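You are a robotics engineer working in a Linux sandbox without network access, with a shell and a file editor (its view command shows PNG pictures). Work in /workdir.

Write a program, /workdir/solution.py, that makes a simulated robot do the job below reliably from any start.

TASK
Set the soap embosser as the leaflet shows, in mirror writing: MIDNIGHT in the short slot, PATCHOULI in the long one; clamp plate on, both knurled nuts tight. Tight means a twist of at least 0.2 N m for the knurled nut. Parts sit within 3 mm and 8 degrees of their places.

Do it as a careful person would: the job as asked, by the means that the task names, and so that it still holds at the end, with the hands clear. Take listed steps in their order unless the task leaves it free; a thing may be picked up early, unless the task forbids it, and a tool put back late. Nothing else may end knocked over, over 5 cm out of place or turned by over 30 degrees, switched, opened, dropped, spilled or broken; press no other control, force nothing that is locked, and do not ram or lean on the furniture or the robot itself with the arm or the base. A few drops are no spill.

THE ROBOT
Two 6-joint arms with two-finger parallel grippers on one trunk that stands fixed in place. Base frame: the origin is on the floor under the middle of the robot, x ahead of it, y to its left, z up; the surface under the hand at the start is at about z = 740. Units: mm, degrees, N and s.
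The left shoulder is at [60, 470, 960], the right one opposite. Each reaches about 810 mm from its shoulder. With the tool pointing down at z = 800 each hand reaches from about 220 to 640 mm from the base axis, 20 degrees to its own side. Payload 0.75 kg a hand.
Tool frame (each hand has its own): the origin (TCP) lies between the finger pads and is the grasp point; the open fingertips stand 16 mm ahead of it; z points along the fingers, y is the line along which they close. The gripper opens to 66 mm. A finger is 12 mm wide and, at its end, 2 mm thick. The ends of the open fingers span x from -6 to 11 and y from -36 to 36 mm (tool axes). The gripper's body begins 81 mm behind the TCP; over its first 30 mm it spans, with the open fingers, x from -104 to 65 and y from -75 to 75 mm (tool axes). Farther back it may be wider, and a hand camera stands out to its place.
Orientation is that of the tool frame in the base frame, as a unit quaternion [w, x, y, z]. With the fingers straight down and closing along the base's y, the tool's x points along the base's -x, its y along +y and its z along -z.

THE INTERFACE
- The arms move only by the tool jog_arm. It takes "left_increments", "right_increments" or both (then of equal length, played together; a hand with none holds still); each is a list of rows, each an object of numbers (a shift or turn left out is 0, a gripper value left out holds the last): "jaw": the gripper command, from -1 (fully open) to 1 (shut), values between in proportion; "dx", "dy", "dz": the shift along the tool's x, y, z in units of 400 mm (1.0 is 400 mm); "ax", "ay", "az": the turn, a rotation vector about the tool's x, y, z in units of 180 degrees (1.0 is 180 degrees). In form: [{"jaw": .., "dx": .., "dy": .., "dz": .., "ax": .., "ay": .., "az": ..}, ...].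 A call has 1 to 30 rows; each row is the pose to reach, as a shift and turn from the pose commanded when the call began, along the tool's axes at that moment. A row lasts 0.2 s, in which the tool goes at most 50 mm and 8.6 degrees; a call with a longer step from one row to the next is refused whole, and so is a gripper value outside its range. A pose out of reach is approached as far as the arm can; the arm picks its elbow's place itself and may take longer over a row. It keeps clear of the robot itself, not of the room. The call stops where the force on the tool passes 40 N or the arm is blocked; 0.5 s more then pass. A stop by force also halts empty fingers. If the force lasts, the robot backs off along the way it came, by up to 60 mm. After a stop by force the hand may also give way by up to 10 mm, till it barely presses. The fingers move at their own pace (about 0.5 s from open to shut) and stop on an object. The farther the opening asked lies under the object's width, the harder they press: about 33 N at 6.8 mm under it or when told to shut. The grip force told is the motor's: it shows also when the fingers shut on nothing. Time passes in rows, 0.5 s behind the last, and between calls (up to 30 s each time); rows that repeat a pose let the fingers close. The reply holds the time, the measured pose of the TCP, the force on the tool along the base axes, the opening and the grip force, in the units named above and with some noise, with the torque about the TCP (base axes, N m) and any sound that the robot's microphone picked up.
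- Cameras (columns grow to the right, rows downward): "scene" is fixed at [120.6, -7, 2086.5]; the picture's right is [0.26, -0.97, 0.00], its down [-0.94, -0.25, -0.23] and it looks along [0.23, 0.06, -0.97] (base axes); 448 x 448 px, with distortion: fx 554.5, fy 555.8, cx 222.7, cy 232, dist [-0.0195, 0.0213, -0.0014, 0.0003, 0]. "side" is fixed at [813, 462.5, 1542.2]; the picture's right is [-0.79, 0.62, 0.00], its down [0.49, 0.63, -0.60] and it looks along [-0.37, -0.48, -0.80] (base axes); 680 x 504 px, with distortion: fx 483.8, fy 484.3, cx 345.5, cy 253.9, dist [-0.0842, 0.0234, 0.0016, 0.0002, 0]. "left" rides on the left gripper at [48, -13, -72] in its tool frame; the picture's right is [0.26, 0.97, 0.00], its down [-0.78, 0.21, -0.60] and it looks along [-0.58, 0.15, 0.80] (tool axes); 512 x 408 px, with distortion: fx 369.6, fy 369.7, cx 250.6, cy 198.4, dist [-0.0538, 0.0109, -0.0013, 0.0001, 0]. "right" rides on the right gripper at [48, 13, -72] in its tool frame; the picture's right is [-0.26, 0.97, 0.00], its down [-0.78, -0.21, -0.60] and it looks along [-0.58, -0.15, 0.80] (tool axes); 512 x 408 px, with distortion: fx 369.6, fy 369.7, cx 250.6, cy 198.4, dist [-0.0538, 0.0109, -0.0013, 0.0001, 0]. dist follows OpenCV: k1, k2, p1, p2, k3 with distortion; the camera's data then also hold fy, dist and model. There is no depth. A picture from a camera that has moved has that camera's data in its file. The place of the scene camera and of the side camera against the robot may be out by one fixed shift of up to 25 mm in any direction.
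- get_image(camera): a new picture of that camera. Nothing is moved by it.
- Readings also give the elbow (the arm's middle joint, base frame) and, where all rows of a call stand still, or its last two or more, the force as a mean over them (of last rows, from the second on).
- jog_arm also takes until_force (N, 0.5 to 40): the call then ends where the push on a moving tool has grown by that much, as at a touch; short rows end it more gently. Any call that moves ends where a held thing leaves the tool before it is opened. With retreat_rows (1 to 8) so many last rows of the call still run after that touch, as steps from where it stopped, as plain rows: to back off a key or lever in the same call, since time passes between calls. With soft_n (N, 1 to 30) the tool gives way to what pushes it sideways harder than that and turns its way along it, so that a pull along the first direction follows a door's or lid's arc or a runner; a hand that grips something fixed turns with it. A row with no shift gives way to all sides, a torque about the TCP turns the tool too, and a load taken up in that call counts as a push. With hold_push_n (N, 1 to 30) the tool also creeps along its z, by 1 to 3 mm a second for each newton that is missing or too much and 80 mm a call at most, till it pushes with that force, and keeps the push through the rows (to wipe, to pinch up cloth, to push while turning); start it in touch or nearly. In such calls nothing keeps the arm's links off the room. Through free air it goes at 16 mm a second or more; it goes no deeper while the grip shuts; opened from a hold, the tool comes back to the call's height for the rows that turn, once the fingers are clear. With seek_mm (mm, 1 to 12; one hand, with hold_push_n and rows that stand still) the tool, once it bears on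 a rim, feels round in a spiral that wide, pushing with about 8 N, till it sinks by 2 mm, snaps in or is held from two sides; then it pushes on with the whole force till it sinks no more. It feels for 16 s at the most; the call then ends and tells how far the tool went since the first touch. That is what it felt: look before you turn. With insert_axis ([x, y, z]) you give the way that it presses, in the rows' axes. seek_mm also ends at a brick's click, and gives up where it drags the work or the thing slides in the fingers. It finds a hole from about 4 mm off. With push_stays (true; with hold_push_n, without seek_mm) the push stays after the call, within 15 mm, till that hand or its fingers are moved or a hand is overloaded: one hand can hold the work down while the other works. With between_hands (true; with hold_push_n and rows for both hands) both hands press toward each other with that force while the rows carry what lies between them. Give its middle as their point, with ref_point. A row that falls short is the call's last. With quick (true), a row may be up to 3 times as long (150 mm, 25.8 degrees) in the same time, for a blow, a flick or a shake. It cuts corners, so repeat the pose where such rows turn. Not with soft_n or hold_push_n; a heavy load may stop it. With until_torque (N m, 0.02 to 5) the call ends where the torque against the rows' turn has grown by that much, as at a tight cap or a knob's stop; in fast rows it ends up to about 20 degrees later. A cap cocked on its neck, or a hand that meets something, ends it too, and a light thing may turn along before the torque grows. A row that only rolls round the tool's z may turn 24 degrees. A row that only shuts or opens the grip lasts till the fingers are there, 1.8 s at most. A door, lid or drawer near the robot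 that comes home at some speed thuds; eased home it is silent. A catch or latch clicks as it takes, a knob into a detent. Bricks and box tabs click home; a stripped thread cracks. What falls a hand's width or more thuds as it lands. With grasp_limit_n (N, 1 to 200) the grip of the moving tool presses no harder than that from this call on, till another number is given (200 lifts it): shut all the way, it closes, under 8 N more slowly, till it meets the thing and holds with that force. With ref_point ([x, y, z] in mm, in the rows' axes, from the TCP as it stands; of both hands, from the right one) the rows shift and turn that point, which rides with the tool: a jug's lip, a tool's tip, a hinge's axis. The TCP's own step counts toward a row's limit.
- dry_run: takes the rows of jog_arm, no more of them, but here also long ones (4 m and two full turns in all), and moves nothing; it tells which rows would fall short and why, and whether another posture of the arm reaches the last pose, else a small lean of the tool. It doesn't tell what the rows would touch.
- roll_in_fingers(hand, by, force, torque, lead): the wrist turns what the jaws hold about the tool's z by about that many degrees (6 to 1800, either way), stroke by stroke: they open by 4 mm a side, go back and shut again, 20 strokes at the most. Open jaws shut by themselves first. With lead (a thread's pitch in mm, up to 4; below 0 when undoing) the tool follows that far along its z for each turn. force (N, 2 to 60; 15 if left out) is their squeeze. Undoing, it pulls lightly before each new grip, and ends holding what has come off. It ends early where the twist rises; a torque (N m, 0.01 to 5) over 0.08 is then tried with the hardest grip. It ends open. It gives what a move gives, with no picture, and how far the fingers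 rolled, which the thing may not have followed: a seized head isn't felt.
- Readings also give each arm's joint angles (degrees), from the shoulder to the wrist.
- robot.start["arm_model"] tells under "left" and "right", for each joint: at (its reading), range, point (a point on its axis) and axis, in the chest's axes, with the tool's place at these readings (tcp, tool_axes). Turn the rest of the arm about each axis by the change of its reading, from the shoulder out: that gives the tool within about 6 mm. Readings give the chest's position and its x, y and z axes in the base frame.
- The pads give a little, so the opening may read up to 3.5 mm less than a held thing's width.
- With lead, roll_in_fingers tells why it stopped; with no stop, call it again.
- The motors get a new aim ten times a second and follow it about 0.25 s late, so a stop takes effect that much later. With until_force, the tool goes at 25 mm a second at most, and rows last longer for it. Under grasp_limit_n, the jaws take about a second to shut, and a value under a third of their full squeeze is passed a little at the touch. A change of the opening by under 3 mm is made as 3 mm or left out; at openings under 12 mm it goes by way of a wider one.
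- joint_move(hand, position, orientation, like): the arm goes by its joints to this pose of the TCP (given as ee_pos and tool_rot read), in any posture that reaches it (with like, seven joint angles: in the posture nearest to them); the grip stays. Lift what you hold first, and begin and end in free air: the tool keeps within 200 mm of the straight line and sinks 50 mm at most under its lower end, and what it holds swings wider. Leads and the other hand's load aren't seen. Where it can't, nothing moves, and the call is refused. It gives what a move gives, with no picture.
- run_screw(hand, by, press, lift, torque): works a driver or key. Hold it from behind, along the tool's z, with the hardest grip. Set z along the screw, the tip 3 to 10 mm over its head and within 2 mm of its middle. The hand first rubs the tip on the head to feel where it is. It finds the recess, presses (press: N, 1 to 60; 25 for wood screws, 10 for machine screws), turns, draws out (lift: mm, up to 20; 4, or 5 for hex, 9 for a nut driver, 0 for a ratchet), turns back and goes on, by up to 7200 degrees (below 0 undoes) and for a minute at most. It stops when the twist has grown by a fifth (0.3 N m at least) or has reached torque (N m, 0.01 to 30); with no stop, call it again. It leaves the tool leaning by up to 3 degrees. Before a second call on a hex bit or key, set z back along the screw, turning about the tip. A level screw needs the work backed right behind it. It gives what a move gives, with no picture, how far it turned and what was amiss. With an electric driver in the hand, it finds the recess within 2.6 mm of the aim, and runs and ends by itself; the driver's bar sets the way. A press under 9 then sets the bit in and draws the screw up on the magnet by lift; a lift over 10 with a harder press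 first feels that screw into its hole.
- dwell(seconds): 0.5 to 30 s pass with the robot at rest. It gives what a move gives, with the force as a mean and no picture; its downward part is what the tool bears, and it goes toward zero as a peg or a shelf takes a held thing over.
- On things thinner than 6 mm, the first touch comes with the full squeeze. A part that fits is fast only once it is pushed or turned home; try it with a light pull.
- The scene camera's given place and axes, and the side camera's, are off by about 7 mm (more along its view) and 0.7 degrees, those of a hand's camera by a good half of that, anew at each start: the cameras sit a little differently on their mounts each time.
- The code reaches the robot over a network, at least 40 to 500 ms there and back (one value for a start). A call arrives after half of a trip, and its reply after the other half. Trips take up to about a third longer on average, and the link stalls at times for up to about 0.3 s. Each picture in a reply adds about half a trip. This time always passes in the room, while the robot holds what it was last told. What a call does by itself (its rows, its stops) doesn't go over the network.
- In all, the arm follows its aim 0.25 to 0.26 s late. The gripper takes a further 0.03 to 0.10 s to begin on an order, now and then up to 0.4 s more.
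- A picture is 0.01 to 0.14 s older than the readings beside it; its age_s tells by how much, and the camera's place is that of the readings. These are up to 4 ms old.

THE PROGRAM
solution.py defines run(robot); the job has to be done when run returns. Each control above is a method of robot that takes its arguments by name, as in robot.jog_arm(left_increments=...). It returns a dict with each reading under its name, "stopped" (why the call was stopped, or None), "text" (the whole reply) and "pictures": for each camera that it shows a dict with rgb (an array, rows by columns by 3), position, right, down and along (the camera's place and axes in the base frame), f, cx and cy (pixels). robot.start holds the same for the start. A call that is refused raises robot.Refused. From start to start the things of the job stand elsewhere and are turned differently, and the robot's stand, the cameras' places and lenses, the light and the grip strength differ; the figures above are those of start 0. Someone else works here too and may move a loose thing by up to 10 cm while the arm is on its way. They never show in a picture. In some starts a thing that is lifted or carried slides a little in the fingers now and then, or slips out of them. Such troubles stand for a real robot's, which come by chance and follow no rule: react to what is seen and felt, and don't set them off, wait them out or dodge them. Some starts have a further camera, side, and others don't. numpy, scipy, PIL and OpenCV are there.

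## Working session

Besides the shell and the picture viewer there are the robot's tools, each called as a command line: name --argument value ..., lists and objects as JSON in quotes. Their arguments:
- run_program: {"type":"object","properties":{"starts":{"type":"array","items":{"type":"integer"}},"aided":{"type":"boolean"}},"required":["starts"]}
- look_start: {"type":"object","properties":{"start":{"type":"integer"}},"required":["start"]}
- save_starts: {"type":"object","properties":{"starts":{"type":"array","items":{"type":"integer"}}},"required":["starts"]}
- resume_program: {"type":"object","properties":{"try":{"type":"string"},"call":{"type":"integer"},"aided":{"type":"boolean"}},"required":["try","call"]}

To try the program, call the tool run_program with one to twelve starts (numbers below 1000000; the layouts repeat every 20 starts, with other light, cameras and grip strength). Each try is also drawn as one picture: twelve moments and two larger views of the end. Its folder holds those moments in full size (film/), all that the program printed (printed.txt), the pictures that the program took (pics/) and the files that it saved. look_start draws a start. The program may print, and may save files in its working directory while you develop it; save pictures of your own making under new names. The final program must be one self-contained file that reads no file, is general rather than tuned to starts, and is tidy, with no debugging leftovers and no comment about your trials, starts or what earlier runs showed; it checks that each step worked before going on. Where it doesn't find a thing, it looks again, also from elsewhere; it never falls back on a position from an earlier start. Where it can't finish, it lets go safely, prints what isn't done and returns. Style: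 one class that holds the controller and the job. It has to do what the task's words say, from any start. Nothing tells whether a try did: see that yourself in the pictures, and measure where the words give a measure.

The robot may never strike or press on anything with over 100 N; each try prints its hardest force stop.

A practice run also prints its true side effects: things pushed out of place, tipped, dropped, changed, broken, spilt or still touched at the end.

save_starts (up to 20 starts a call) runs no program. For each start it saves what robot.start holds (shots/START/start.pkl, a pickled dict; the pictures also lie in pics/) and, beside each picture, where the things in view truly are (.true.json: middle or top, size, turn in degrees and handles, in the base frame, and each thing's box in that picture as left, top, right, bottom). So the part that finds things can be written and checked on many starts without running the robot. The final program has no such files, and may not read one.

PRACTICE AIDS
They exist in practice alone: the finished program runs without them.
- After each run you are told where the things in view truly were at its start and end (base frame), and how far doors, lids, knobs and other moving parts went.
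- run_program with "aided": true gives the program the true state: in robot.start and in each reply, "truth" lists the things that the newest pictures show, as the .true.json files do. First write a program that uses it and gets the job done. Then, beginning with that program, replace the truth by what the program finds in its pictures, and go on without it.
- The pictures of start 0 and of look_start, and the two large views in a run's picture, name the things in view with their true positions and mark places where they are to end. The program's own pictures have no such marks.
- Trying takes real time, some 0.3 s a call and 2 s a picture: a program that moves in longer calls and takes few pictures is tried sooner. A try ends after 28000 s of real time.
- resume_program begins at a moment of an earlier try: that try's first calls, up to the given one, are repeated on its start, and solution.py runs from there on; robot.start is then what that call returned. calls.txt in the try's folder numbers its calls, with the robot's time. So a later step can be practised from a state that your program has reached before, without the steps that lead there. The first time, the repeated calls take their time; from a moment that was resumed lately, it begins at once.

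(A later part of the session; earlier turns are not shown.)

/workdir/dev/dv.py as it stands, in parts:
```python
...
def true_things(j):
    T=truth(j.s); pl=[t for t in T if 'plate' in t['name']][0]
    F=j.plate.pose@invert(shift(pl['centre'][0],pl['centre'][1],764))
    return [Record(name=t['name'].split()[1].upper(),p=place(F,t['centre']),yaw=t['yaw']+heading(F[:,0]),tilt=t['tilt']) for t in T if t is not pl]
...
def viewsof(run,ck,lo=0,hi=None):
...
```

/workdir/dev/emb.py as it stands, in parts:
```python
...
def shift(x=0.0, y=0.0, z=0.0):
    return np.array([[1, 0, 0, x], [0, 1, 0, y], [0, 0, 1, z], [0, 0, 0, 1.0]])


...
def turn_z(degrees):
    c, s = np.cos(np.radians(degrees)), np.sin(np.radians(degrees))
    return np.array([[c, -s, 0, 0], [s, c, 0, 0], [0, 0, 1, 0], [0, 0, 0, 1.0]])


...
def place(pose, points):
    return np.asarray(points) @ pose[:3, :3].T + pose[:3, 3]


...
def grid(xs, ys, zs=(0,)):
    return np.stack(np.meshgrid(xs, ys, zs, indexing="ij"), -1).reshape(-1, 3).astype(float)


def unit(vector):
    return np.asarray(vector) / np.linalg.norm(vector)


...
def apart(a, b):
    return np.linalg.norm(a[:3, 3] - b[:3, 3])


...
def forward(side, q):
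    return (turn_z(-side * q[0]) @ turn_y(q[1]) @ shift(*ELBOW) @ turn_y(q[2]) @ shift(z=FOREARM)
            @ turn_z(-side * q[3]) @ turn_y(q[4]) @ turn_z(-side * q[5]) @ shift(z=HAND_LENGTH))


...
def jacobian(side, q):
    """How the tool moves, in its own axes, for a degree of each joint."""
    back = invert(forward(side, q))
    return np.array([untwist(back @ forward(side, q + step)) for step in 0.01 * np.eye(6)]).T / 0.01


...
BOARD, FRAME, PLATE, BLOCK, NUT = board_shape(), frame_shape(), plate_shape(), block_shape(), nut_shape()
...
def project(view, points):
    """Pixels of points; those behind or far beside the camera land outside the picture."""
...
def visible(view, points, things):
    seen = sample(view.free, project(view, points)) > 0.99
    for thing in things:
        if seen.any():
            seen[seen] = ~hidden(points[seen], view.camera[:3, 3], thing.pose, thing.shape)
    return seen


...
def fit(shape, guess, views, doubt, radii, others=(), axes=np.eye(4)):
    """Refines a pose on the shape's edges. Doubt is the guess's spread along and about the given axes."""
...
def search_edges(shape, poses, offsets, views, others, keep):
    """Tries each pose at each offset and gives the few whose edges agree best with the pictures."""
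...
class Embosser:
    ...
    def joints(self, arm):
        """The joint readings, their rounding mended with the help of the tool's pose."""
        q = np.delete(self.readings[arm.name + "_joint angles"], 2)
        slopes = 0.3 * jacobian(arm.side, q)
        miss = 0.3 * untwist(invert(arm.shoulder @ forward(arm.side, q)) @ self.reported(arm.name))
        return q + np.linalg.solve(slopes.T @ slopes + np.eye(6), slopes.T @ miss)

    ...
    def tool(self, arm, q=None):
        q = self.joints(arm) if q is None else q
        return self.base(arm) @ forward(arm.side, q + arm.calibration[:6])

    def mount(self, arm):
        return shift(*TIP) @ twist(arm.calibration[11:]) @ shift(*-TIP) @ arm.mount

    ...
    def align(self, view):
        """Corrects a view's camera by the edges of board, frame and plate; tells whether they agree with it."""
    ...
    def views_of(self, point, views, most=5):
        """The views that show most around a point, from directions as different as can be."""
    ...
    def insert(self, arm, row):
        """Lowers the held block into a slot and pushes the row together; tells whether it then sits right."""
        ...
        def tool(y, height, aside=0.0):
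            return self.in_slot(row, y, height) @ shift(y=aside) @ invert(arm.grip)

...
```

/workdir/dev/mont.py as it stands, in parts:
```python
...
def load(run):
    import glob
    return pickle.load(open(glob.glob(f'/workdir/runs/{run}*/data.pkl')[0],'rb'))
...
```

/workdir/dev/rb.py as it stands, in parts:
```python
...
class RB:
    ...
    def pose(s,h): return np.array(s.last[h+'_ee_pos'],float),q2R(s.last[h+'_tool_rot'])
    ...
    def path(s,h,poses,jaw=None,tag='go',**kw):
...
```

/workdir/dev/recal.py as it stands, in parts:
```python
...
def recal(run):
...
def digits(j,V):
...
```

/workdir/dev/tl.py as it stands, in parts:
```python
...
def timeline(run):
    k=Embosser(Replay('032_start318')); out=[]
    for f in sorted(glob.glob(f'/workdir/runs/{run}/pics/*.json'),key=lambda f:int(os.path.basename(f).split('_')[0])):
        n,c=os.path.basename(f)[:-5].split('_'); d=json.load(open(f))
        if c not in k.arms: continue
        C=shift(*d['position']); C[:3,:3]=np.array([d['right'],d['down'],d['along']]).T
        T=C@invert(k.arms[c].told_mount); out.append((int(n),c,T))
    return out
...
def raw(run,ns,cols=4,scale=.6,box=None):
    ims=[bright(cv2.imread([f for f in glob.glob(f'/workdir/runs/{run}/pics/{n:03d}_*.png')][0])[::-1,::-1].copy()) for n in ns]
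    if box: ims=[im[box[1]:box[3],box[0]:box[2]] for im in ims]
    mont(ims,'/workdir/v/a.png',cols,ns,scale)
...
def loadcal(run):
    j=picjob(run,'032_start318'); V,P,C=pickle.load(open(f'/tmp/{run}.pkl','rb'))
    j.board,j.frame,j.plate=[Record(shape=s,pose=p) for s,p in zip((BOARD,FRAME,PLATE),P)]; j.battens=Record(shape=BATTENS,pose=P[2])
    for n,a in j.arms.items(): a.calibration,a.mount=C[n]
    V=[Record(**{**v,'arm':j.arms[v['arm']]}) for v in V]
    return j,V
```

View /workdir/v/a.png

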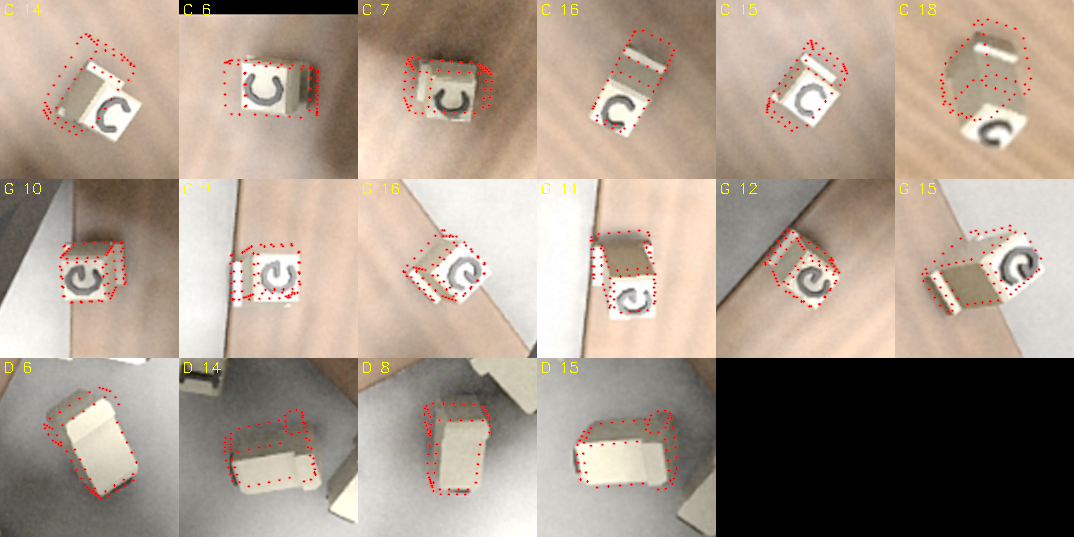

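```bash
cd /workdir; sed -n 96,105p dev/emb.py; sed -n 375,436p dev/emb.py; sed -n 613,630p dev/emb.py; sed -n 660,681p dev/emb.py; cat dev/recal.py
```

```text
ELBOW, FOREARM, HAND_LENGTH = (60.0, 0.0, 300.0), 300.0, 199.8
JOINT_LOW = np.array([-170, -100, 24, -170, 8, -170])
JOINT_HIGH = np.array([170, 69.5, 172, 170, 122, 170])


def forward(side, q):
    return (turn_z(-side * q[0]) @ turn_y(q[1]) @ shift(*ELBOW) @ turn_y(q[2]) @ shift(z=FOREARM)
            @ turn_z(-side * q[3]) @ turn_y(q[4]) @ turn_z(-side * q[5]) @ shift(z=HAND_LENGTH))


def find_edges(view, pixels, normals, radius):
    """How far along its normal each edge lies in the picture, and whether one was found."""
    steps = np.arange(-radius - 1.5, radius + 1.51, 0.5)
    across = np.array([-1.2, 0, 1.2])[:, None] * (normals[:, ::-1] * [1, -1])[:, None, None]
    lines = pixels[:, None, None] + steps[:, None, None] * normals[:, None, None] + across
    profile = sample(view.image, lines).mean(2)
    slope = np.linalg.norm(profile[:, 4:] - profile[:, :-4], axis=-1)
    contrast = slope / (np.linalg.norm(profile[:, 4:] + profile[:, :-4], axis=-1) / 2 + 25)
    peaks = (slope[:, 1:-1] >= slope[:, :-2]) & (slope[:, 1:-1] > slope[:, 2:])
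    score = peaks * contrast[:, 1:-1].clip(0, 0.4) * np.exp(-(steps[3:-3] / radius) ** 2)
    rows, best = np.arange(len(pixels)), score.argmax(1) + 1
    before, peak, after = slope[rows, best - 1], slope[rows, best], slope[rows, best + 1]
    offsets = steps[best + 2] + 0.25 * (before - after) / np.minimum(before - 2 * peak + after, -1e-6)
    return offsets.clip(-radius, radius), (score.max(1) > 0) & (contrast[rows, best] > 0.04)


def visible(view, points, things):
    seen = sample(view.free, project(view, points)) > 0.99
    for thing in things:
        if seen.any():
            seen[seen] = ~hidden(points[seen], view.camera[:3, 3], thing.pose, thing.shape)
    return seen


def match_edges(view, shape, pose, radius, seen):
    """Pairs the shape's visible edge points with edges of the picture."""
    points = shape.points[seen]
    pixels, normals, slopes = edge_pixels(view, place(pose, points), shape.tangents[seen] @ pose[:3, :3].T)
    offsets, found = find_edges(view, pixels, normals, radius)
    slopes = slopes @ pose[:3, :3]
    effect = np.c_[slopes, np.radians(np.cross(points, slopes))]
    return Record(points=points[found], pixels=(pixels + normals * offsets[:, None])[found],
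                  normals=normals[found], offsets=offsets[found], effect=effect[found])


def fit(shape, guess, views, doubt, radii, others=(), axes=np.eye(4)):
    """Refines a pose on the shape's edges. Doubt is the guess's spread along and about the given axes."""
    root = np.kron(np.eye(2), axes[:3, :3].T @ guess[:3, :3]) / np.reshape(doubt, (6, 1))
    prior = root.T @ root
    result = Record(shape=shape, pose=guess, score=0.0, count=0, spread=np.asarray(doubt, float), letters=None)
    for radius in radii:
        points = place(result.pose, shape.points)
        masks = [visible(view, points, [result, *others]) for view in views]
        result.count = sum(mask.sum() for mask in masks)
        if result.count < 8:
            result.score = 0.0
            break
        matches = [match_edges(view, shape, result.pose, radius, mask)
                   for view, mask in zip(views, masks) if mask.any()]
        effect = np.vstack([match.effect for match in matches])
        offsets = np.concatenate([match.offsets for match in matches])
        moved, step = untwist(invert(guess) @ result.pose), np.zeros(6)
        for scale in np.maximum(radius / np.arange(2, 7), 0.5):
            weights = (0.5 / scale / (1 + ((offsets - effect @ step) / scale) ** 2)) ** 2
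            information = effect.T @ (effect * weights[:, None]) + prior
            step = np.linalg.solve(information, effect.T @ (weights * offsets) - prior @ moved)
        result.pose = result.pose @ twist(step)
        result.score = np.exp(-(offsets - effect @ step) ** 2).sum() / result.count
        result.spread = np.sqrt(np.diag(np.linalg.inv(information)))
    return result



class Embosser:
    """The robot's controller and the job."""

    # Joint offsets, the shoulder's shift and lean, the camera's shift and turn about the fingertips.
    CALIBRATION_DOUBT = np.array([1.5, 1, 1, 3, 3, 3, 6, 6, 5, 0.5, 0.5, 0.15, 0.15, 0.15, 0.4, 0.4, 0.4])
    # A joint sticks within a band about its aim. The band's middle, then its half width: each as a
    # constant and as so much for 100 mm of the hand's lever on that joint.
    BAND = np.array([[0, 0, 0, 0, 0.1, 0], [0, 0.26, 0.14, 0.5, 0.4, 0],
                     [0.22, 0.1, 0.15, 0.2, 0.15, 0.28], [0, 0.135, 0.1, 0, 0, 0]])
    TILTS = (0, -12, 12, -20, 20, -28, 28, 34, -40, -45, 45, 50)
    SKEWS = (0, -20, 20)
    MAP_CELL, MAP_MARGIN = 6.0, 720.0
    ASIDE = 260.0
    WRIST_FRICTION = 0.06
    # How unwilling each joint is to make a fine correction.
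    RELUCTANCE = np.array([6, 6, 3, 1.5, 1.5, 0.3])


    def joints(self, arm):
        """The joint readings, their rounding mended with the help of the tool's pose."""
        q = np.delete(self.readings[arm.name + "_joint angles"], 2)
        slopes = 0.3 * jacobian(arm.side, q)
        miss = 0.3 * untwist(invert(arm.shoulder @ forward(arm.side, q)) @ self.reported(arm.name))
        return q + np.linalg.solve(slopes.T @ slopes + np.eye(6), slopes.T @ miss)

    def base(self, arm):
        return arm.shoulder @ twist(np.r_[arm.calibration[6:11], 0])

    def tool(self, arm, q=None):
        q = self.joints(arm) if q is None else q
        return self.base(arm) @ forward(arm.side, q + arm.calibration[:6])

    def mount(self, arm):
        return shift(*TIP) @ twist(arm.calibration[11:]) @ shift(*-TIP) @ arm.mount

    def solve(self, arm, pose):
        return inverse(arm.side, invert(self.base(arm)) @ pose) - arm.calibration[:6]

    # Moving.
import sys; sys.path.insert(0,'/workdir/dev')
from dv import *
def recal(run):
    "calibrates anew on the recorded pictures"
    r=Replay(run); j=Embosser(r); j.s=int(r.dir.split('start')[1].split('_')[0])%20
    idx=[i for i in r.num if r.log[i]['kw']['camera']!='scene' and 'calibrate' in r.log[i]['why']]
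    Q={n:dict(cal=[i for i in idx if r.log[i]['kw']['camera']==n and 'scan' not in r.log[i]['why'] and 'find_fingers' not in r.log[i]['why']],scan=[i for i in idx if r.log[i]['kw']['camera']==n and 'scan' in r.log[i]['why']][1:]) for n in SIDES}
    sc=[i for i in r.num if r.log[i]['kw']['camera']=='scene'][0]; mode=['cal']
    def get_image(camera):
        if camera=='scene': return r.reply(sc)
        q=Q[camera][mode[0]]; i=q[0] if 'find_fingers' in [f.name for f in traceback.extract_stack()] else q.pop(0)
        return r.reply(i)
    j.robot=Record(get_image=get_image); j.travel=j.park=j.use=lambda *a,**k:None; j.high_viewpoint=lambda *a:np.eye(4)
    def scan(arm,earlier):
        mode[0]='scan'; V=[j.look(arm) for _ in list(Q[arm.name]['scan'])]; mode[0]='cal'; return V
    j.scan=scan; j.close_views=lambda *a:[]; j.notes=[]; j.note=lambda *w:j.notes.append(w)
    j.find_layout(); V=j.calibrate(); return j,V
def digits(j,V):
    th=[j.board,j.frame,j.plate]; out=[]
    for v in V:
        e=''
        for t in th:
            seen=visible(v,place(t.pose,t.shape.points),th)
            e+='%d'%min(9,10*np.exp(-match_edges(v,t.shape,t.pose,2,seen).offsets**2).sum()/seen.sum()) if seen.sum()>20 else '-'
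        out.append(e)
    return ' '.join(out)
if __name__=='__main__':
    for run in sys.argv[1:]:
        t=time.time(); j,V=recal(run); t1=time.time()-t; print(len(V),end=" ")
        print(run,'%.0fs'%t1,[(round(float(w[2]),2)) for w in j.notes if w[0]=='fingers'],untwist(invert(j.plate.pose)@j.frame.pose)[[0,1,5]],j.plate.pose[:2,3].round(),digits(j,V))
        j.survey(V); print('    ',len(j.loose),audit(j),np.round(np.sort([t.score for t in j.loose]),2)[::4],flush=True)
```

```bash
cd /workdir; export OMP_NUM_THREADS=1
cat > t.py <<'E'
import sys; sys.path.insert(0,'dev')
from tl import *
j,V=loadcal('031_start318'); T=true_things(j)
for t in T:
    if t.tilt>10: continue
    row=''
    for side in ('left','right'):
        S=j.views_of(t.p,[v for v in V if v.arm.name==side],8)
        if len(S)<3: row+=' | '+' '*38; continue
        f=max((fit(BLOCK,shift(*t.p+[dx,dy,dz])@turn_z(t.yaw),S,[3,3,3,.3,.3,2],(4,3,2,2),[j.frame,j.plate]) for dx,dy,dz in grid((-3,0,3),(-3,0,3),(-3,0,3,6))),key=lambda f:f.score)
        row+=' | %s %d %.2f %s'%(side[0],len(S),f.score,(f.pose[:3,3]-t.p).round(1))
    print(t.name,t.p.round(),row)
print(digits(j,V) if 0 else '')
import recal; print(recal.digits(j,V))
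E
python3 t.py
```

```text
M [448. -19. 762.]  | l 7 0.73 [ 0.2 -0.  -0.5] | r 8 0.68 [ 0.1 -0.1  0.2]
I [593. 176. 754.]  | l 5 0.54 [ 1.2  0.2 -1.7] | r 3 0.77 [ 0.5  0.6 -0.5]
I [339. 265. 762.]  | l 4 0.59 [-0.1 -0.2  0.5] |                                       
G [343. 198. 762.]  | l 7 0.54 [-0.1 -0.3 -1.2] |                                       
H [562. -56. 762.]  | l 6 0.75 [ 0.3  0.1 -0.4] | r 7 0.71 [ 0.1 -0.  -0.1]
P [571.  29. 762.]  | l 7 0.72 [ 0.6  0.2 -0.6] | r 4 0.76 [ 0.2 -0.  -0.2]
A [441. 155. 762.]  | l 8 0.64 [ 0.1  0.1 -0.4] | r 3 0.74 [0.1 0.  0. ]
T [ 423. -159.  762.]  |                                        | r 5 0.72 [-0.2 -0.3  0.2]
C [495. 188. 762.]  | l 8 0.52 [0.2 0.1 0.1] | r 3 0.77 [ 0.   0.4 -0.2]
O [ 565. -105.  762.]  | l 4 0.65 [-0.5  0.3  0.3] | r 7 0.67 [ 0.1 -0.  -0.1]
U [ 505. -151.  762.]  |                                        | r 3 0.72 [-0.  -0.2  0.6]

698 599 599 499 799 689 78- 79- 6-- 8-8 799 5-- 7-9 799 5-- 79- 7-8 7-- 599 599 599 599 599 699 7-- 899 8-- 8-- 9-9 7-- 7-- 9-8
```

```bash
cd /workdir; export OMP_NUM_THREADS=1
cat > t.py <<'E'
import sys; sys.path.insert(0,'dev')
from tl import *
j,V=loadcal('031_start318'); T=[t for t in true_things(j) if t.tilt<10]
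B=[Record(shape=BLOCK,pose=shift(*t.p)@turn_z(t.yaw),name=t.name) for t in T]
for i,v in enumerate(V[:18]):
    al=v.camera; raw=j.tool(v.arm,v.joints)@j.mount(v.arm); row=''
    for b in B:
        if b.pose[1,3]<100 or visible(v,place(b.pose,BLOCK.points),[]).mean()<.9: continue
        out=[]
        for cam in (raw,al):
            v.camera=cam; st=np.arange(-6,6.1,.5)
            g=search_edges(BLOCK,[b.pose],grid(st,st),[v],[],1)[0]
            f=fit(BLOCK,g,[v],[2,2,.01,.01,.01,1],(2,2)); out.append(np.hypot(*(f.pose-b.pose)[:2,3]))
        row+=' %s %.1f>%.1f'%(b.name,*out)
    v.camera=al; print(i,v.joints.round(),row)
E
python3 t.py
```

```text
0 [ 53.  52.  38.   0. 101.   3.]  A 0.6>0.1
1 [56. 57. 29.  8. 94. 52.] 
2 [57. 56. 28.  7. 96. 53.] 
3 [62. 34. 75. -4. 60. 46.] 
4 [ 56.  56.  28. -21.  94. -86.] 
5 [ 42.  47.  48.   5.  81. -82.] 
6 [ 32.  57.  29.  -2.  98. -45.]  I 3.5>1.8 A 4.0>2.1 C 3.6>1.9
7 [ 37.  40.  62. -11.  94. -37.]  I 1.7>0.5 A 1.2>0.2 C 1.2>0.1
8 [ 29.  52.  40.   2. 100. -12.]  I 4.1>3.5 A 4.4>4.0 C 4.3>3.8
9 [ 60.  25.  88. -11.  83. -33.]  G 4.5>3.5 A 3.6>3.6
10 [ 45.  23.  92. -15.  78. -45.]  I 2.3>0.2 G 2.3>0.1 A 1.5>0.2
11 [ 47.   5. 120. -16.  69. -40.]  I 4.1>2.3 G 4.7>2.7
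12 [ 50.  18. 100.  -0.  83.  -7.]  I 3.7>0.7 G 3.7>0.5 A 3.4>0.4
13 [56. 45. 52. 21. 98. 45.] 
14 [31. 59. 28. 14. 95. 67.]  I 3.6>4.2 C 4.1>4.9
15 [26. 44. 56. 29. 87. 70.]  I 3.5>0.4 G 5.0>0.7 A 4.3>0.3 C 4.1>0.4
16 [32. 27. 85. 29. 75. 64.]  G 1.2>0.6 A 0.8>0.2 C 0.9>0.3
17 [ 39.  17. 102.  29.  70.  60.]  I 1.7>0.0 G 2.0>0.6 C 2.8>1.3
```

```bash
cd /workdir; export OMP_NUM_THREADS=1; sed -n 686,846p dev/emb.py
cat > t.py <<'E'
import sys; sys.path.insert(0,'dev')
from tl import *
j,V=loadcal('031_start318'); T=[t for t in true_things(j) if t.tilt<10]
B=[Record(shape=BLOCK,pose=shift(*t.p)@turn_z(t.yaw),name=t.name) for t in T]
for i,v in enumerate(V[:18]):
    v.camera=j.tool(v.arm,v.joints)@j.mount(v.arm); E=[]
    for b in B:
        if visible(v,place(b.pose,BLOCK.points),[]).mean()<.9: continue
        st=np.arange(-6,6.1,.5); g=search_edges(BLOCK,[b.pose],grid(st,st),[v],[],1)[0]
        f=fit(BLOCK,g,[v],[2,2,.01,.01,.01,1],(2,2)); d=(f.pose-b.pose)[:2,3]; r=unit((b.pose-v.arm.shoulder)[:2,3]); E.append([d@r,r[0]*d[1]-r[1]*d[0]])
    print(i,np.median(E,0).round(1) if E else None,len(E),(v.joints-V[i-1].joints).round())
E
python3 t.py
```

```text
        return reply

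    def resync(self, arm):
        """Makes the commanded pose known again by commanding the present one outright."""
        q = self.joints(arm)
        arm.command = q - self.lag(arm, q, 0)
        pose = arm.shoulder @ forward(arm.side, arm.command)
        x, y, z, w = Rotation.from_matrix(pose[:3, :3]).as_quat().tolist()
        try:
            self.call("joint_move", hand=arm.name, position=pose[:3, 3].tolist(), orientation=[w, x, y, z],
                      like=self.readings[arm.name + "_joint angles"])
        except self.robot.Refused:
            arm.command = q
        arm.in_step = True

    def play(self, arm, commands, opening=None, **options):
        """Sends joint commands as rows; tells whether they ran to their end."""
        arm.opening = arm.opening if opening is None else float(np.clip(opening, 0, FULL_OPENING))
        for first in range(0, len(commands), 30):
            back, rows = invert(forward(arm.side, arm.command)), []
            for q in commands[first:first + 30]:
                step = untwist(back @ forward(arm.side, q)) / [400, 400, 400, 180, 180, 180]
                rows.append(dict(zip(("dx", "dy", "dz", "ax", "ay", "az"), step.tolist()),
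                                 jaw=1 - 2 * arm.opening / FULL_OPENING))
            reply = self.call("jog_arm", **{arm.name + "_increments": rows}, **options)
            arm.command = q
            if reply["stopped"] or "short" in reply["text"]:
                arm.command, arm.in_step = self.joints(arm), False
                if arm.held and self.opening(arm) < arm.held.shape.width - 7:
                    raise RuntimeError("it slipped out of the fingers")
                return False
        return True

    def lag(self, arm, q, ways):
        """How far each joint stays off its aim while it moves in this way: up (1), down (-1) or not at all (0)."""
        slopes = jacobian(arm.side, q)
        levers = -(np.degrees(slopes[:3].T) + np.cross(slopes[3:].T, [0, 0, -110])) @ forward(arm.side, q)[2, :3] / 100
        middle = self.BAND[0] + self.BAND[1] * levers + arm.band[:6]
        return middle - ways * (self.BAND[2] + self.BAND[3] * abs(levers) + arm.band[6:])

    def learn_lag(self, arm, ways):
        """Corrects the joints' bands by where a slow, free move has ended: one step of a Kalman filter."""
        q, moved = self.joints(arm), ways != 0
        scatter = np.linalg.solve(jacobian(arm.side, q), np.diag(np.repeat([0.35, 0.2], 3)))[moved]
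        slopes = np.c_[np.eye(6), -np.diag(ways)][moved]
        spread = slopes @ arm.band_doubt @ slopes.T + scatter @ scatter.T + 0.05 ** 2 * np.eye(moved.sum())
        gain = arm.band_doubt @ slopes.T @ np.linalg.inv(spread)
        arm.band = (arm.band + gain @ (q - arm.command - self.lag(arm, q, ways))[moved]).clip(-0.6, 0.6)
        arm.band_doubt -= gain @ slopes @ arm.band_doubt

    def drive(self, arm, waypoints, pace=44.0, free=True, **options):
        """Moves through joint waypoints, so many mm a row, aiming each joint ahead by its lag."""
        commands, q, ways = [arm.command], self.joints(arm), np.zeros(6)
        change = min(0.15, 0.03 + 0.01 * abs(waypoints[-1] - q).max())
        arm.band_doubt += np.diag(np.repeat([change, change / 5], 6) ** 2)
        for goal in waypoints:
            moving = abs(goal - q) > 0.03
            ways, goal = np.where(moving, np.sign(goal - q), ways), np.where(moving, goal, q)
            rows = self.rows_between(arm, q, goal, pace, min(8.0, pace / 2.5))
            lags = np.linspace(self.lag(arm, q, ways), self.lag(arm, goal, ways), len(rows) + 1)[1:]
            for row, lag in zip(rows, lags):
                commands += self.rows_between(arm, commands[-1], row - lag, 49, 8.5)
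            q = goal
        done = self.play(arm, commands[1:] + commands[-1:] * (3 if pace > 20 else 1), **options)
        if done and free and pace < 20 and moving.any():
            self.learn_lag(arm, ways * moving)
        return done

    def slide(self, arm, *poses, pace=8.0, **options):
        """Moves the tool slowly along straight lines through some poses."""
        waypoints, last = [], self.tool(arm)
        for pose in poses:
            way = untwist(invert(last) @ pose)
            count = 1 + int(np.linalg.norm(way) / 14)
            waypoints += [self.solve(arm, last @ twist(way * (i + 1) / count)) for i in range(count)]
            last = pose
        return self.drive(arm, np.clip(waypoints, JOINT_LOW - 1, JOINT_HIGH + 1), pace, **options)

    def settle(self, arm, pose, tolerance, point=np.eye(4), tries=5):
        """Brings the tool to a pose in small steps, by the wrist where it can, which moves most finely.

        The tolerance counts along and about the axes of a point that rides with the tool."""
        for tried in range(tries + 1):
            q = self.joints(arm)
            here = self.tool(arm, q) @ point
            miss = untwist(invert(here) @ pose @ point) / tolerance
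            if abs(miss).max() < 1 or tried == tries:
                return abs(miss).max() < 1
            slopes = np.array([untwist(invert(here) @ self.tool(arm, q + step) @ point)
                               for step in 0.01 * np.eye(6)]).T / 0.01 / np.reshape(tolerance, (6, 1))
            step = np.linalg.solve(slopes.T @ slopes + np.diag(self.RELUCTANCE), slopes.T @ miss)
            self.drive(arm, [q + step], 8)

    @staticmethod
    def rows_between(arm, start, goal, pace, turn):
        count = 1
        while True:
            rows = np.linspace(start, goal, count + 1)
            poses = [forward(arm.side, q) for q in rows]
            steps = np.array([untwist(invert(a) @ b) for a, b in zip(poses, poses[1:])])
            load = max(np.linalg.norm(steps[:, :3], axis=1).max() / pace,
                       np.linalg.norm(steps[:, 3:], axis=1).max() / turn)
            if load <= 1:
                return list(rows[1:])
            count = int(count * load) + 1

    def fitted(self):
        """The blocks in the slots and the nuts on the studs."""
        return self.rows[1] + self.rows[-1] + [arm.nut for arm in self.arms.values() if arm.nut]

    def obstacles(self):
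        large = [thing for thing in (self.board, self.frame, self.plate, self.battens) if thing]
        return large + self.loose + self.fitted()

    def crowding(self, points, things, room=3.0):
        """How badly some points crowd the table, the robot's body, the clutter and the given things."""
        gaps = [points[:, 2].min() - TABLE_Z, np.maximum(points[:, 0] - PLATFORM_X, points[:, 2] - PLATFORM_Z).min()]
        gaps += [np.hypot(*(points - arm.shoulder[:3, 3]).T[:2]).min() - COLUMN_RADIUS for arm in self.arms.values()]
        low = points[points[:, 2] < 800 + room]
        for thing in things:
            near = low[np.linalg.norm(low - thing.pose[:3, 3], axis=1) < thing.shape.radius + room]
            if len(near):
                gaps.append(distance(near, thing).min())
        cost = (np.clip(room - np.array(gaps), 0, None) ** 2).sum()
        if self.clutter is not None:
            heights = sample(self.clutter, (points[:, 1::-1] + self.MAP_MARGIN) / self.MAP_CELL)
            cost += np.clip(TABLE_Z + heights - points[:, 2], 0, 30)[heights > 1].sum() / 150
        return cost

    def route(self, arm, goal, height):
        """Joint waypoints to a goal that keep the tool above a height on the way, as far as it can reach."""
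        ends = [self.raised(arm, q, height) for q in (self.joints(arm), goal)]
        floors = np.linspace(*[self.tool(arm, q)[2, 3] for q in ends], 9)
        return [self.raised(arm, q, floor - 10) for q, floor in zip(np.linspace(*ends, 9), floors)] + [goal]

    def raised(self, arm, q, height):
        pose = self.tool(arm, q)
        if pose[2, 3] < height:
            q = np.clip(self.solve(arm, shift(z=height - pose[2, 3]) @ pose), JOINT_LOW, JOINT_HIGH)
        return q

    def travel(self, arm, pose, **options):
        """Goes to a pose over the lowest way that is clear."""
        if not arm.in_step:
            self.resync(arm)
        points, things, routes = hand_points(self.opening(arm)), without(self.obstacles(), arm.held), []
        if arm.held:
            points = np.vstack([points, place(arm.grip, arm.held.shape.points)])
        for height in (835, 875, 920, 970):
            route = self.route(arm, self.solve(arm, pose), height)
            between = [q for a, b in zip(route[:-2], route[1:-1]) for q in np.linspace(a, b, 3)[1:]]
            cost = sum(self.crowding(place(self.tool(arm, q), points), things, 12) for q in between)
            routes.append((cost + height / 100, route))
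            if cost < 0.5:
                break
        if not self.drive(arm, min(routes, key=lambda entry: entry[0])[1], **options):
            raise RuntimeError("the arm was stopped on its way")

    def park(self, arm):
        self.travel(arm, arm.shoulder @ shift(240, 20 * arm.side, 30) @ pointing(0, 0))

0 [-0.7  0.4] 6 [ 21.  21. -40. -25.  18. -65.]
1 [ 0.  -0.6] 4 [ 3.  5. -9.  7. -7. 50.]
2 [ 0.4 -0.5] 4 [ 1. -1. -1. -0.  1.  1.]
3 [0.2 1.1] 4 [  5. -21.  47. -11. -35.  -8.]
4 [ 1. -0.] 4 [  -6.   22.  -47.  -17.   34. -132.]
5 [-0.8  0.1] 3 [-14.  -9.  20.  25. -13.   4.]
6 [-0.7  3.5] 5 [-10.  10. -19.  -7.  16.  37.]
7 [-1.   0.6] 3 [  5. -17.  33.  -9.  -4.   8.]
8 [-2.7  3.3] 3 [ -8.  12. -22.  13.   6.  25.]
9 [ 1.  -3.9] 2 [ 31. -27.  48. -13. -17. -21.]
10 [ 1.2 -1.9] 3 [-15.  -2.   4.  -4.  -6. -12.]
11 [ 3.  -3.1] 2 [  2. -17.  27.  -0.  -9.   5.]
12 [ 2.  -3.1] 3 [  4.  13. -19.  16.  14.  32.]
13 [ 0.5 -1.9] 1 [  6.  27. -48.  21.  15.  53.]
14 [-1.2  3.6] 2 [-26.  14. -24.  -7.  -3.  22.]
15 [-2.8  3.1] 4 [ -4. -16.  28.  15.  -8.   2.]
16 [0.  0.9] 3 [  6. -16.  29.   0. -12.  -6.]
17 [ 1.8 -0.8] 3 [  7. -11.  17.  -0.  -5.  -4.]
```

```bash
cd /workdir; export OMP_NUM_THREADS=1
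cat > dev/truecal.py <<'E'
import sys; sys.path.insert(0,'/workdir/dev')
from tl import *
def observations(j,V):
    "where each view sees the true upright blocks: (view, true top, pixel)"
    B=[shift(*t.p)@turn_z(t.yaw) for t in true_things(j) if t.tilt<10]; O=[]
    for i,v in enumerate(V):
        keep=v.camera; v.camera=j.tool(v.arm,v.joints)@j.mount(v.arm)
        for b in B:
            if visible(v,place(b,BLOCK.points),[j.frame,j.plate]).mean()<.9 or apart(b,v.camera)>340: continue
            st=np.arange(-7,7.1,.5); g=search_edges(BLOCK,[b],grid(st,st),[v],[],1)[0]
            f=fit(BLOCK,g,[v],[2,2,.01,.01,.01,1],(2,2))
            if f.score>.55: O.append((i,b[:3,3],project(v,f.pose[:3,3])))
        v.camera=keep
    return O
def mm(v,X,px): return (project(v,X)-px)*np.linalg.norm(v.camera[:3,3]-X)/370
E
cat > t.py <<'E'
import sys; sys.path.insert(0,'dev')
from truecal import *
j,V=loadcal('031_start318'); V=V[:18]; O=observations(j,V); a=j.arms['left']; c0=a.calibration.copy(); D=j.CALIBRATION_DOUBT
ways=np.sign([v.joints-V[i-1].joints for i,v in enumerate(V)])
for name,n in (('model',0),('backlash',6),('scale',6),('loose mount',0)):
    d=np.r_[D,[.3]*n if name=='backlash' else [.03]*n]
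    if name=='loose mount': d[11:]=[3,3,3,1,1,1]
    def err(x):
        a.calibration=x[:17]
        for v,w in zip(V,ways): v.camera=j.tool(a,v.joints+(0 if not n else w*x[17:] if name=='backlash' else (v.joints-[45,40,60,0,90,0])*x[17:]))@j.mount(a)
        return np.r_[x/d,np.ravel([mm(V[i],X,px) for i,X,px in O])/.5]
    x=least_squares(err,np.r_[c0,np.zeros(n)],x_scale=d).x; e=np.linalg.norm(err(x)[len(d):].reshape(-1,2),axis=1)*.5
    print(name,x.round(2),'rms %.2f'%np.sqrt((e**2).mean())); print('   ',np.round([np.mean([k for k,o in zip(e,O) if o[0]==i] or [0]) for i in range(18)],1))
print(c0.round(2))
E
python3 t.py
```

```text
model [ 0.77  1.52 -0.7  -3.86  2.91 -1.79  6.38  0.76 -1.17 -0.36 -0.98  0.07 -0.09 -0.1   0.17 -0.13  0.07] rms 1.11
    [0.9 0.7 0.8 1.2 1.  2.3 1.6 0.7 0.8 1.  0.7 1.2 0.6 1.8 1.6 1.2 0.1 0.7]
backlash [ 0.77  0.95 -0.35 -4.04  2.86 -1.81  6.94 -0.72 -0.97 -0.13 -0.65  0.11 -0.1  -0.08  0.25 -0.14  0.08 -0.02 -0.05 -0.12 -0.02 -0.05  0.06] rms 1.02
    [0.7 0.4 0.6 0.8 1.  2.  1.4 0.5 1.1 0.7 0.7 1.2 1.  1.8 1.2 1.  0.2 1. ]
scale [ 0.76  2.48 -2.77 -3.98  3.82 -1.77  4.45  1.73  2.22 -0.06 -0.63  0.18 -0.06 -0.07  0.31  0.08  0.06 -0.01  0.01  0.02 -0.    0.    0.01] rms 0.88
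    [0.9 0.3 0.8 0.5 0.7 1.8 1.3 0.7 0.6 0.6 0.9 0.4 0.5 1.3 1.4 0.9 0.5 0.4]
loose mount [ 0.79  1.47 -0.63 -3.9   2.96 -1.65  6.66  0.65 -3.77 -0.44 -1.02  0.52 -0.21 -1.91  0.16 -0.09  0.18] rms 1.08
    [1.  0.7 0.6 1.4 1.  2.2 1.4 0.8 0.9 0.9 0.7 1.1 0.7 1.5 1.6 1.2 0.2 0.7]
[ 0.01 -0.19 -1.36 -3.93  3.32 -2.58  1.14 -4.06 -0.53  1.16  0.57  0.28  0.28 -0.63 -0.25 -0.14 -0.09]
```

```bash
cd /workdir; export OMP_NUM_THREADS=1
cat > dev/viewerr.py <<'E'
import sys; sys.path.insert(0,'/workdir/dev')
from truecal import *
runs=sorted({r['run'] for r in pickle.load(open('/workdir/dev/whites.pkl','rb'))},reverse=True)
for run in runs[int(sys.argv[1])::2]:
    c=[x for x in cks(run) if x>0][0]; j,V=viewsof(run,c); V=[v for v in V if 'calibrate' in v.why and 'find_fingers' not in v.why]
    if not V: continue
    O=observations(j,V); out=[]
    for step in (0,1):
        for side in ('left','right'):
            e=[np.linalg.norm(mm(V[i],X,px)) for i,X,px in O if V[i].arm.name==side]; out.append('%.1f'%np.percentile(e,90))
        if not step: [j.align(v) for v in V]
    print(run[:3]+'/'+run[9:],'%s,%s>%s,%s'%tuple(out),end=' | ',flush=True)
E
(python3 dev/viewerr.py 0 > o1.txt 2>&1 & python3 dev/viewerr.py 1 > o2.txt 2>&1; wait); cat o1.txt o2.txt | cut -c1-1500
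```

```text
032/318 3.6,0.5>2.3,0.4 | 029/215 0.6,0.4>0.7,0.8 | 029/210 0.6,0.6>0.6,0.6 | 029/207 0.4,0.6>0.4,0.6 | 029/205 0.6,0.5>0.5,0.4 | 029/202 0.4,0.4>0.5,0.6 | 027/39 0.8,0.6>0.7,0.6 | 027/29 1.8,0.7>0.7,1.0 | 024/35 0.6,0.5>0.7,1.0 | 024/27 0.6,0.8>0.5,0.5 | 023/9 4.7,0.6>1.3,0.6 | 023/2 0.5,0.6>0.7,0.6 | 023/16 1.0,0.6>0.7,0.6 | 017/4 1.0,1.2>0.7,0.7 | 016/8 1.0,0.5>0.7,0.4 | 016/11 0.5,0.4>0.6,0.4 | 014/6 0.6,3.9>1.2,1.6 | 014/10 0.5,0.5>0.5,0.4 | Traceback (most recent call last):
  File "/workdir/dev/viewerr.py", line 11, in <module>
    if not step: [j.align(v) for v in V]
                  ~~~~~~~^^^
  File "/workdir/dev/emb.py", line 939, in align
    seen = visible(view, place(thing.pose, thing.shape.points), things + self.fitted())
                                                                         ~~~~~~~~~~~^^
  File "/workdir/dev/emb.py", line 794, in fitted
    return self.rows[1] + self.rows[-1] + [arm.nut for arm in self.arms.values() if arm.nut]
                                                                                    ^^^^^^^
AttributeError: 'types.SimpleNamespace' object has no attribute 'nut'
032/302 0.5,0.8>0.6,0.9 | 029/211 0.4,0.3>0.5,0.5 | 029/208 0.6,0.6>0.6,0.5 | 029/206 1.4,0.4>0.9,0.6 | 029/204 1.0,1.0>0.8,0.5 | 029/200 1.0,0.6>0.7,0.5 | 027/33 0.5,0.4>0.5,0.4 | 027/21 1.0,1.8>0.7,1.2 | 024/31 0.7,0.4>0.6,0.7 | 024/26 0.7,0.4>0.6,0.5 | 023/3 0.7,0.5>0.8,1.0 | 023/17 0.9,0.9>0.8,1.2 | 023/14 0.7,0.6>0.4,0.5 | 017/18 2.9,0.6>0.9,0.4 | 016/12 0.5,2.0>0.4,0.5 | 016/0 0.9,0.6>0.7,0.6 | 014/5 0.4,0.5>0.5,0.4 | 014/1 0.7,0.7>0.6,0.5 | Traceback (most recent call last):
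  File "/workdir/dev/viewerr.py", line 11, in <module>
    if not step: [j.align(v) for v in V]
                  ~~~~~~~^^^
  File "/workdir/dev/emb.py", line 939, in align
    seen = visible(view, place(thing.pose, thing.shape.points), things + self.fitted())
                                                                         ~~~~~~~~~~~^^
  File "/workdir/dev/emb.py", line 794, in fitted
    return self.rows[1] + self.rows[-1] + [arm.nut for arm in self.arms.values() if arm.nut]
                                                                                    ^^^^^^^
AttributeError: 'types.SimpleNamespace' object has no attribute 'nut'
```

```bash
cd /workdir; export OMP_NUM_THREADS=1
cat > t.py <<'E'
import sys; sys.path.insert(0,'dev')
from truecal import *
j,V=loadcal('031_start318'); V=V[:18]; O=observations(j,V); a=j.arms['left']; c0=a.calibration.copy(); D=j.CALIBRATION_DOUBT
def levers(q):
    s=jacobian(a.side,q); return -(np.degrees(s[:3].T)+np.cross(s[3:].T,[0,0,-110]))@forward(a.side,q)[2,:3]/100
L=np.array([levers(v.joints) for v in V]); Q=np.array([v.joints for v in V]); W=np.sign(Q-np.roll(Q,1,0))
feats={'none':0*L,'lever':L-L.mean(0),'signlever':np.sign(L),'ways':W,'sin':np.sin(np.radians(Q))*3,'cos':np.cos(np.radians(Q))*3,'loose':0*L}
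for name,F in feats.items():
    d=np.r_[D*(5 if name=='loose' else 1),[.5]*6]
    def err(x):
        a.calibration=x[:17]
        for v,w in zip(V,F): v.camera=j.tool(a,v.joints+w*x[17:])@j.mount(a)
        return np.r_[x/d,np.ravel([mm(V[i],X,px) for i,X,px in O])/.3]
    x=least_squares(err,np.r_[c0,np.zeros(6)],x_scale=d,loss='soft_l1').x; E=err(x)[len(d):].reshape(-1,2)*.3; e=np.linalg.norm(E,axis=1)
    print(name,x[17:].round(2),'rms %.2f'%np.sqrt((e**2).mean()),np.round([np.mean([k for k,o in zip(e,O) if o[0]==i] or [0]) for i in range(18)],1))
print(x[:17].round(1))
for (i,X,px),k in zip(O,E):
    if i in (5,6,13,14): print(i,X[:2].round(),px.round(),k.round(1),end='; ')
E
python3 t.py
```

```text
none [0. 0. 0. 0. 0. 0.] rms 1.14 [0.9 0.8 0.7 1.1 0.6 2.9 1.6 0.7 0.7 1.  0.6 1.2 0.5 2.  1.8 1.2 0.3 0.5]
lever [ 0.   -0.03 -0.96  0.16  2.36  0.  ] rms 0.91 [0.4 0.6 0.4 1.4 0.9 3.2 0.5 0.6 0.4 0.8 0.7 0.2 0.4 0.7 0.7 1.  0.2 0.3]
signlever [-0.03  0.18 -0.07 -0.    0.13  0.06] rms 1.25 [0.3 0.4 0.5 1.5 0.4 3.9 2.1 0.3 0.3 0.7 0.4 0.9 0.3 1.3 2.7 0.8 0.4 0.4]
ways [-0.02 -0.07 -0.13  0.   -0.09  0.09] rms 1.07 [0.4 0.4 0.5 0.6 0.9 2.9 1.5 0.5 0.8 0.5 0.5 1.4 0.8 1.8 1.  1.2 0.3 1. ]
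sin [-0.05 -0.24 -0.22  0.05  0.22  0.07] rms 0.90 [0.7 0.3 0.3 0.8 0.6 2.7 1.1 0.4 0.7 0.7 0.5 0.4 0.4 1.2 1.3 1.  0.2 0.3]
cos [ 0.05 -0.14 -0.33 -0.56 -0.09 -0.12] rms 0.80 [0.6 0.6 0.6 0.3 0.4 1.7 1.1 0.5 0.8 0.6 0.9 0.2 0.3 1.9 0.8 0.4 0.4 0.3]
loose [0. 0. 0. 0. 0. 0.] rms 1.12 [0.9 0.7 0.6 1.3 0.8 2.7 1.6 0.7 0.7 1.  0.5 0.9 0.6 2.  1.9 1.1 0.2 0.5]
[ 0.9  1.6 -0.6 -3.9  2.9 -1.5  6.6  1.4 -3.5 -0.5 -1.2  0.2 -0.6 -0.9  0.1 -0.1  0.2]
5 [448. -19.] [263. 214.] [ 2.4 -0.2]; 5 [571.  29.] [439.  88.] [2.9 0.2]; 6 [593. 176.] [313. 135.] [-0.5 -1.3]; 6 [571.  29.] [187. 302.] [-0.  -1.5]; 6 [441. 155.] [43. 53.] [-1.6 -0.7]; 6 [495. 188.] [163.  41.] [-1.2 -1.1]; 13 [448. -19.] [173. 380.] [-1.4  1.4]; 14 [593. 176.] [211. 205.] [1.9 0. ]; 14 [495. 188.] [357. 113.] [ 1.8 -0.5]; 
```

```bash
cd /workdir; export OMP_NUM_THREADS=1
python3 -c "
import sys; sys.path.insert(0,'dev')
from tl import *
print([n for n,c,T in timeline('031_start318') if 430<n<475 or 570<n<612])
raw('031_start318',[436,443,445,454,456,577,585,588],4,.75,(60,0,420,330))"; awk 'NR>=395 && NR<=425' runs/031_start318/calls.txt | tr '\n' ';' | sed 's/ s / /g; s/jog_arm/j/g; s/get_image/IMG/g'
```

```text
[434, 436, 443, 445, 454, 456, 459, 472, 474, 571, 573, 577, 585, 588, 597, 601]
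395 916.1 j;396 916.3 IMG;397 917.5 j;398 918.6 j;399 920.3 j;400 922.0 j;401 923.3 j;402 924.6 j;403 926.7 j;404 928.2 j;405 928.4 IMG;406 932.1 j;407 932.3 IMG;408 938.9 j;409 939.1 IMG;410 944.5 j;411 946.2 j;412 947.9 j;413 949.2 j;414 950.5 j;415 951.8 j;416 953.1 j;417 955.2 j;418 956.7 j;419 961.6 j;420 962.7 j;421 966.0 j;422 966.2 IMG;423 971.2 j;424 971.3 IMG;425 974.8 j;
```

View /workdir/v/a.png

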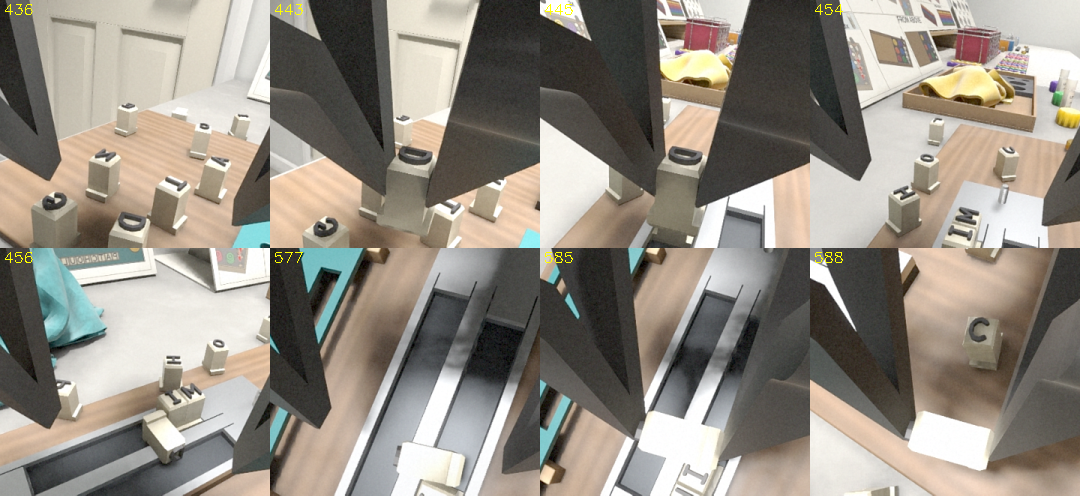

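```bash
cd /workdir; export OMP_NUM_THREADS=1
cat > t.py <<'E'
import sys; sys.path.insert(0,'dev')
from truecal import *
j,V=loadcal('031_start318'); V=V[:18]; O=observations(j,V); a=j.arms['left']; c0=a.calibration.copy(); D=j.CALIBRATION_DOUBT
def levers(q):
    s=jacobian(a.side,q); return -(np.degrees(s[:3].T)+np.cross(s[3:].T,[0,0,-110]))@forward(a.side,q)[2,:3]/100
# frame and plate as further landmarks
for i,v in enumerate(V):
    for t in (j.frame,j.plate):
        f=fit(t.shape,t.pose,[v],[3,3,3,1,1,1],(8,5,3,2,2))
        if f.score>.75 and f.count>70:
            for p in grid((-25,25),(-100,-50,0,50,100)):
                if visible(v,place(t.pose,p[None]),[]).all(): O.append((i,place(t.pose,p),project(v,place(f.pose,p))))
for sel in ([0],[1],[2],[3],[4],[5],[3,4],[0,4]):
    d=np.r_[D,[.7]*18*len(sel)]
    def err(x):
        a.calibration=x[:17]; dq=np.zeros((18,6)); dq[:,sel]=x[17:].reshape(18,-1)
        for v,w in zip(V,dq): v.camera=j.tool(a,v.joints+w)@j.mount(a)
        return np.r_[x/d,np.ravel([mm(V[i],X,px) for i,X,px in O])/.3]
    x=least_squares(err,np.r_[c0,np.zeros(len(d)-17)],x_scale=d,loss='soft_l1',max_nfev=12).x; e=np.linalg.norm(err(x)[len(d):].reshape(-1,2)*.3,axis=1)
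    print(sel,'rms %.2f'%np.sqrt((e**2).mean()),*x[17:].reshape(18,-1).T.round(1))
L=np.array([levers(v.joints) for v in V]); print(L[:,3].round(2)); print(L[:,4].round(2))
E
python3 t.py
```

```text
[0] rms 1.03 [-0.  -0.  -0.   0.  -0.1 -0.2  0.1 -0.   0.3 -0.2 -0.2 -0.3 -0.4 -0.1  0.4  0.4  0.3  0.1]
[1] rms 1.06 [-0.1 -0.   0.  -0.   0.1 -0.   0.  -0.  -0.3 -0.1  0.2  0.4  0.2 -0.1  0.2 -0.3 -0.1  0.1]
[2] rms 0.91 [ 0.   0.2  0.2  0.   0.3 -0.2  0.1 -0.  -0.2 -0.1  0.1  0.2  0.1 -0.   0.2 -0.3 -0.1 -0. ]
[3] rms 1.03 [-0.1 -0.2 -0.2 -0.3 -0.2 -0.1  0.4  0.1  0.6 -0.4 -0.3 -0.2 -0.5 -0.4  0.7  0.7  0.3  0. ]
[4] rms 0.70 [-0.   0.2  0.2 -0.   0.4 -0.3  0.3 -0.  -0.1 -0.4  0.1  0.2  0.  -0.2  0.3 -0.2 -0.2 -0.1]
[5] rms 0.84 [-0.1  0.4  0.4 -0.1 -0.7  0.5 -0.4 -0.2  0.1 -0.6 -0.7 -1.   0.2  0.1  1.3 -0.1  0.4  0.7]
[3, 4] rms 0.45 [-0.1 -0.2 -0.2 -0.3  0.   0.   0.4  0.1  0.4 -0.1 -0.1 -0.2 -0.2 -0.3  0.2  0.3  0.1 -0.1] [-0.1  0.1  0.2  0.1  0.4 -0.2  0.1 -0.2 -0.3 -0.1  0.1  0.3  0.1 -0.2  0.1 -0.3 -0.2 -0.1]
[0, 4] rms 0.50 [-0.  -0.1 -0.1 -0.2  0.  -0.   0.2  0.1  0.2  0.   0.   0.  -0.1 -0.1  0.1  0.2  0.1 -0. ] [-0.1  0.1  0.1 -0.   0.4 -0.2  0.1 -0.1 -0.3 -0.1  0.2  0.3  0.1 -0.2  0.1 -0.3 -0.2 -0. ]
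[-0.01 -0.12 -0.12  0.05  0.32 -0.07  0.04  0.17 -0.03  0.16  0.21  0.19  0.   -0.32 -0.22 -0.43 -0.39 -0.36]
[-0.16  0.01  0.02  0.16  0.03  0.06 -0.07 -0.25 -0.19 -0.26 -0.21 -0.23 -0.33 -0.23 -0.03 -0.11 -0.15 -0.17]
```

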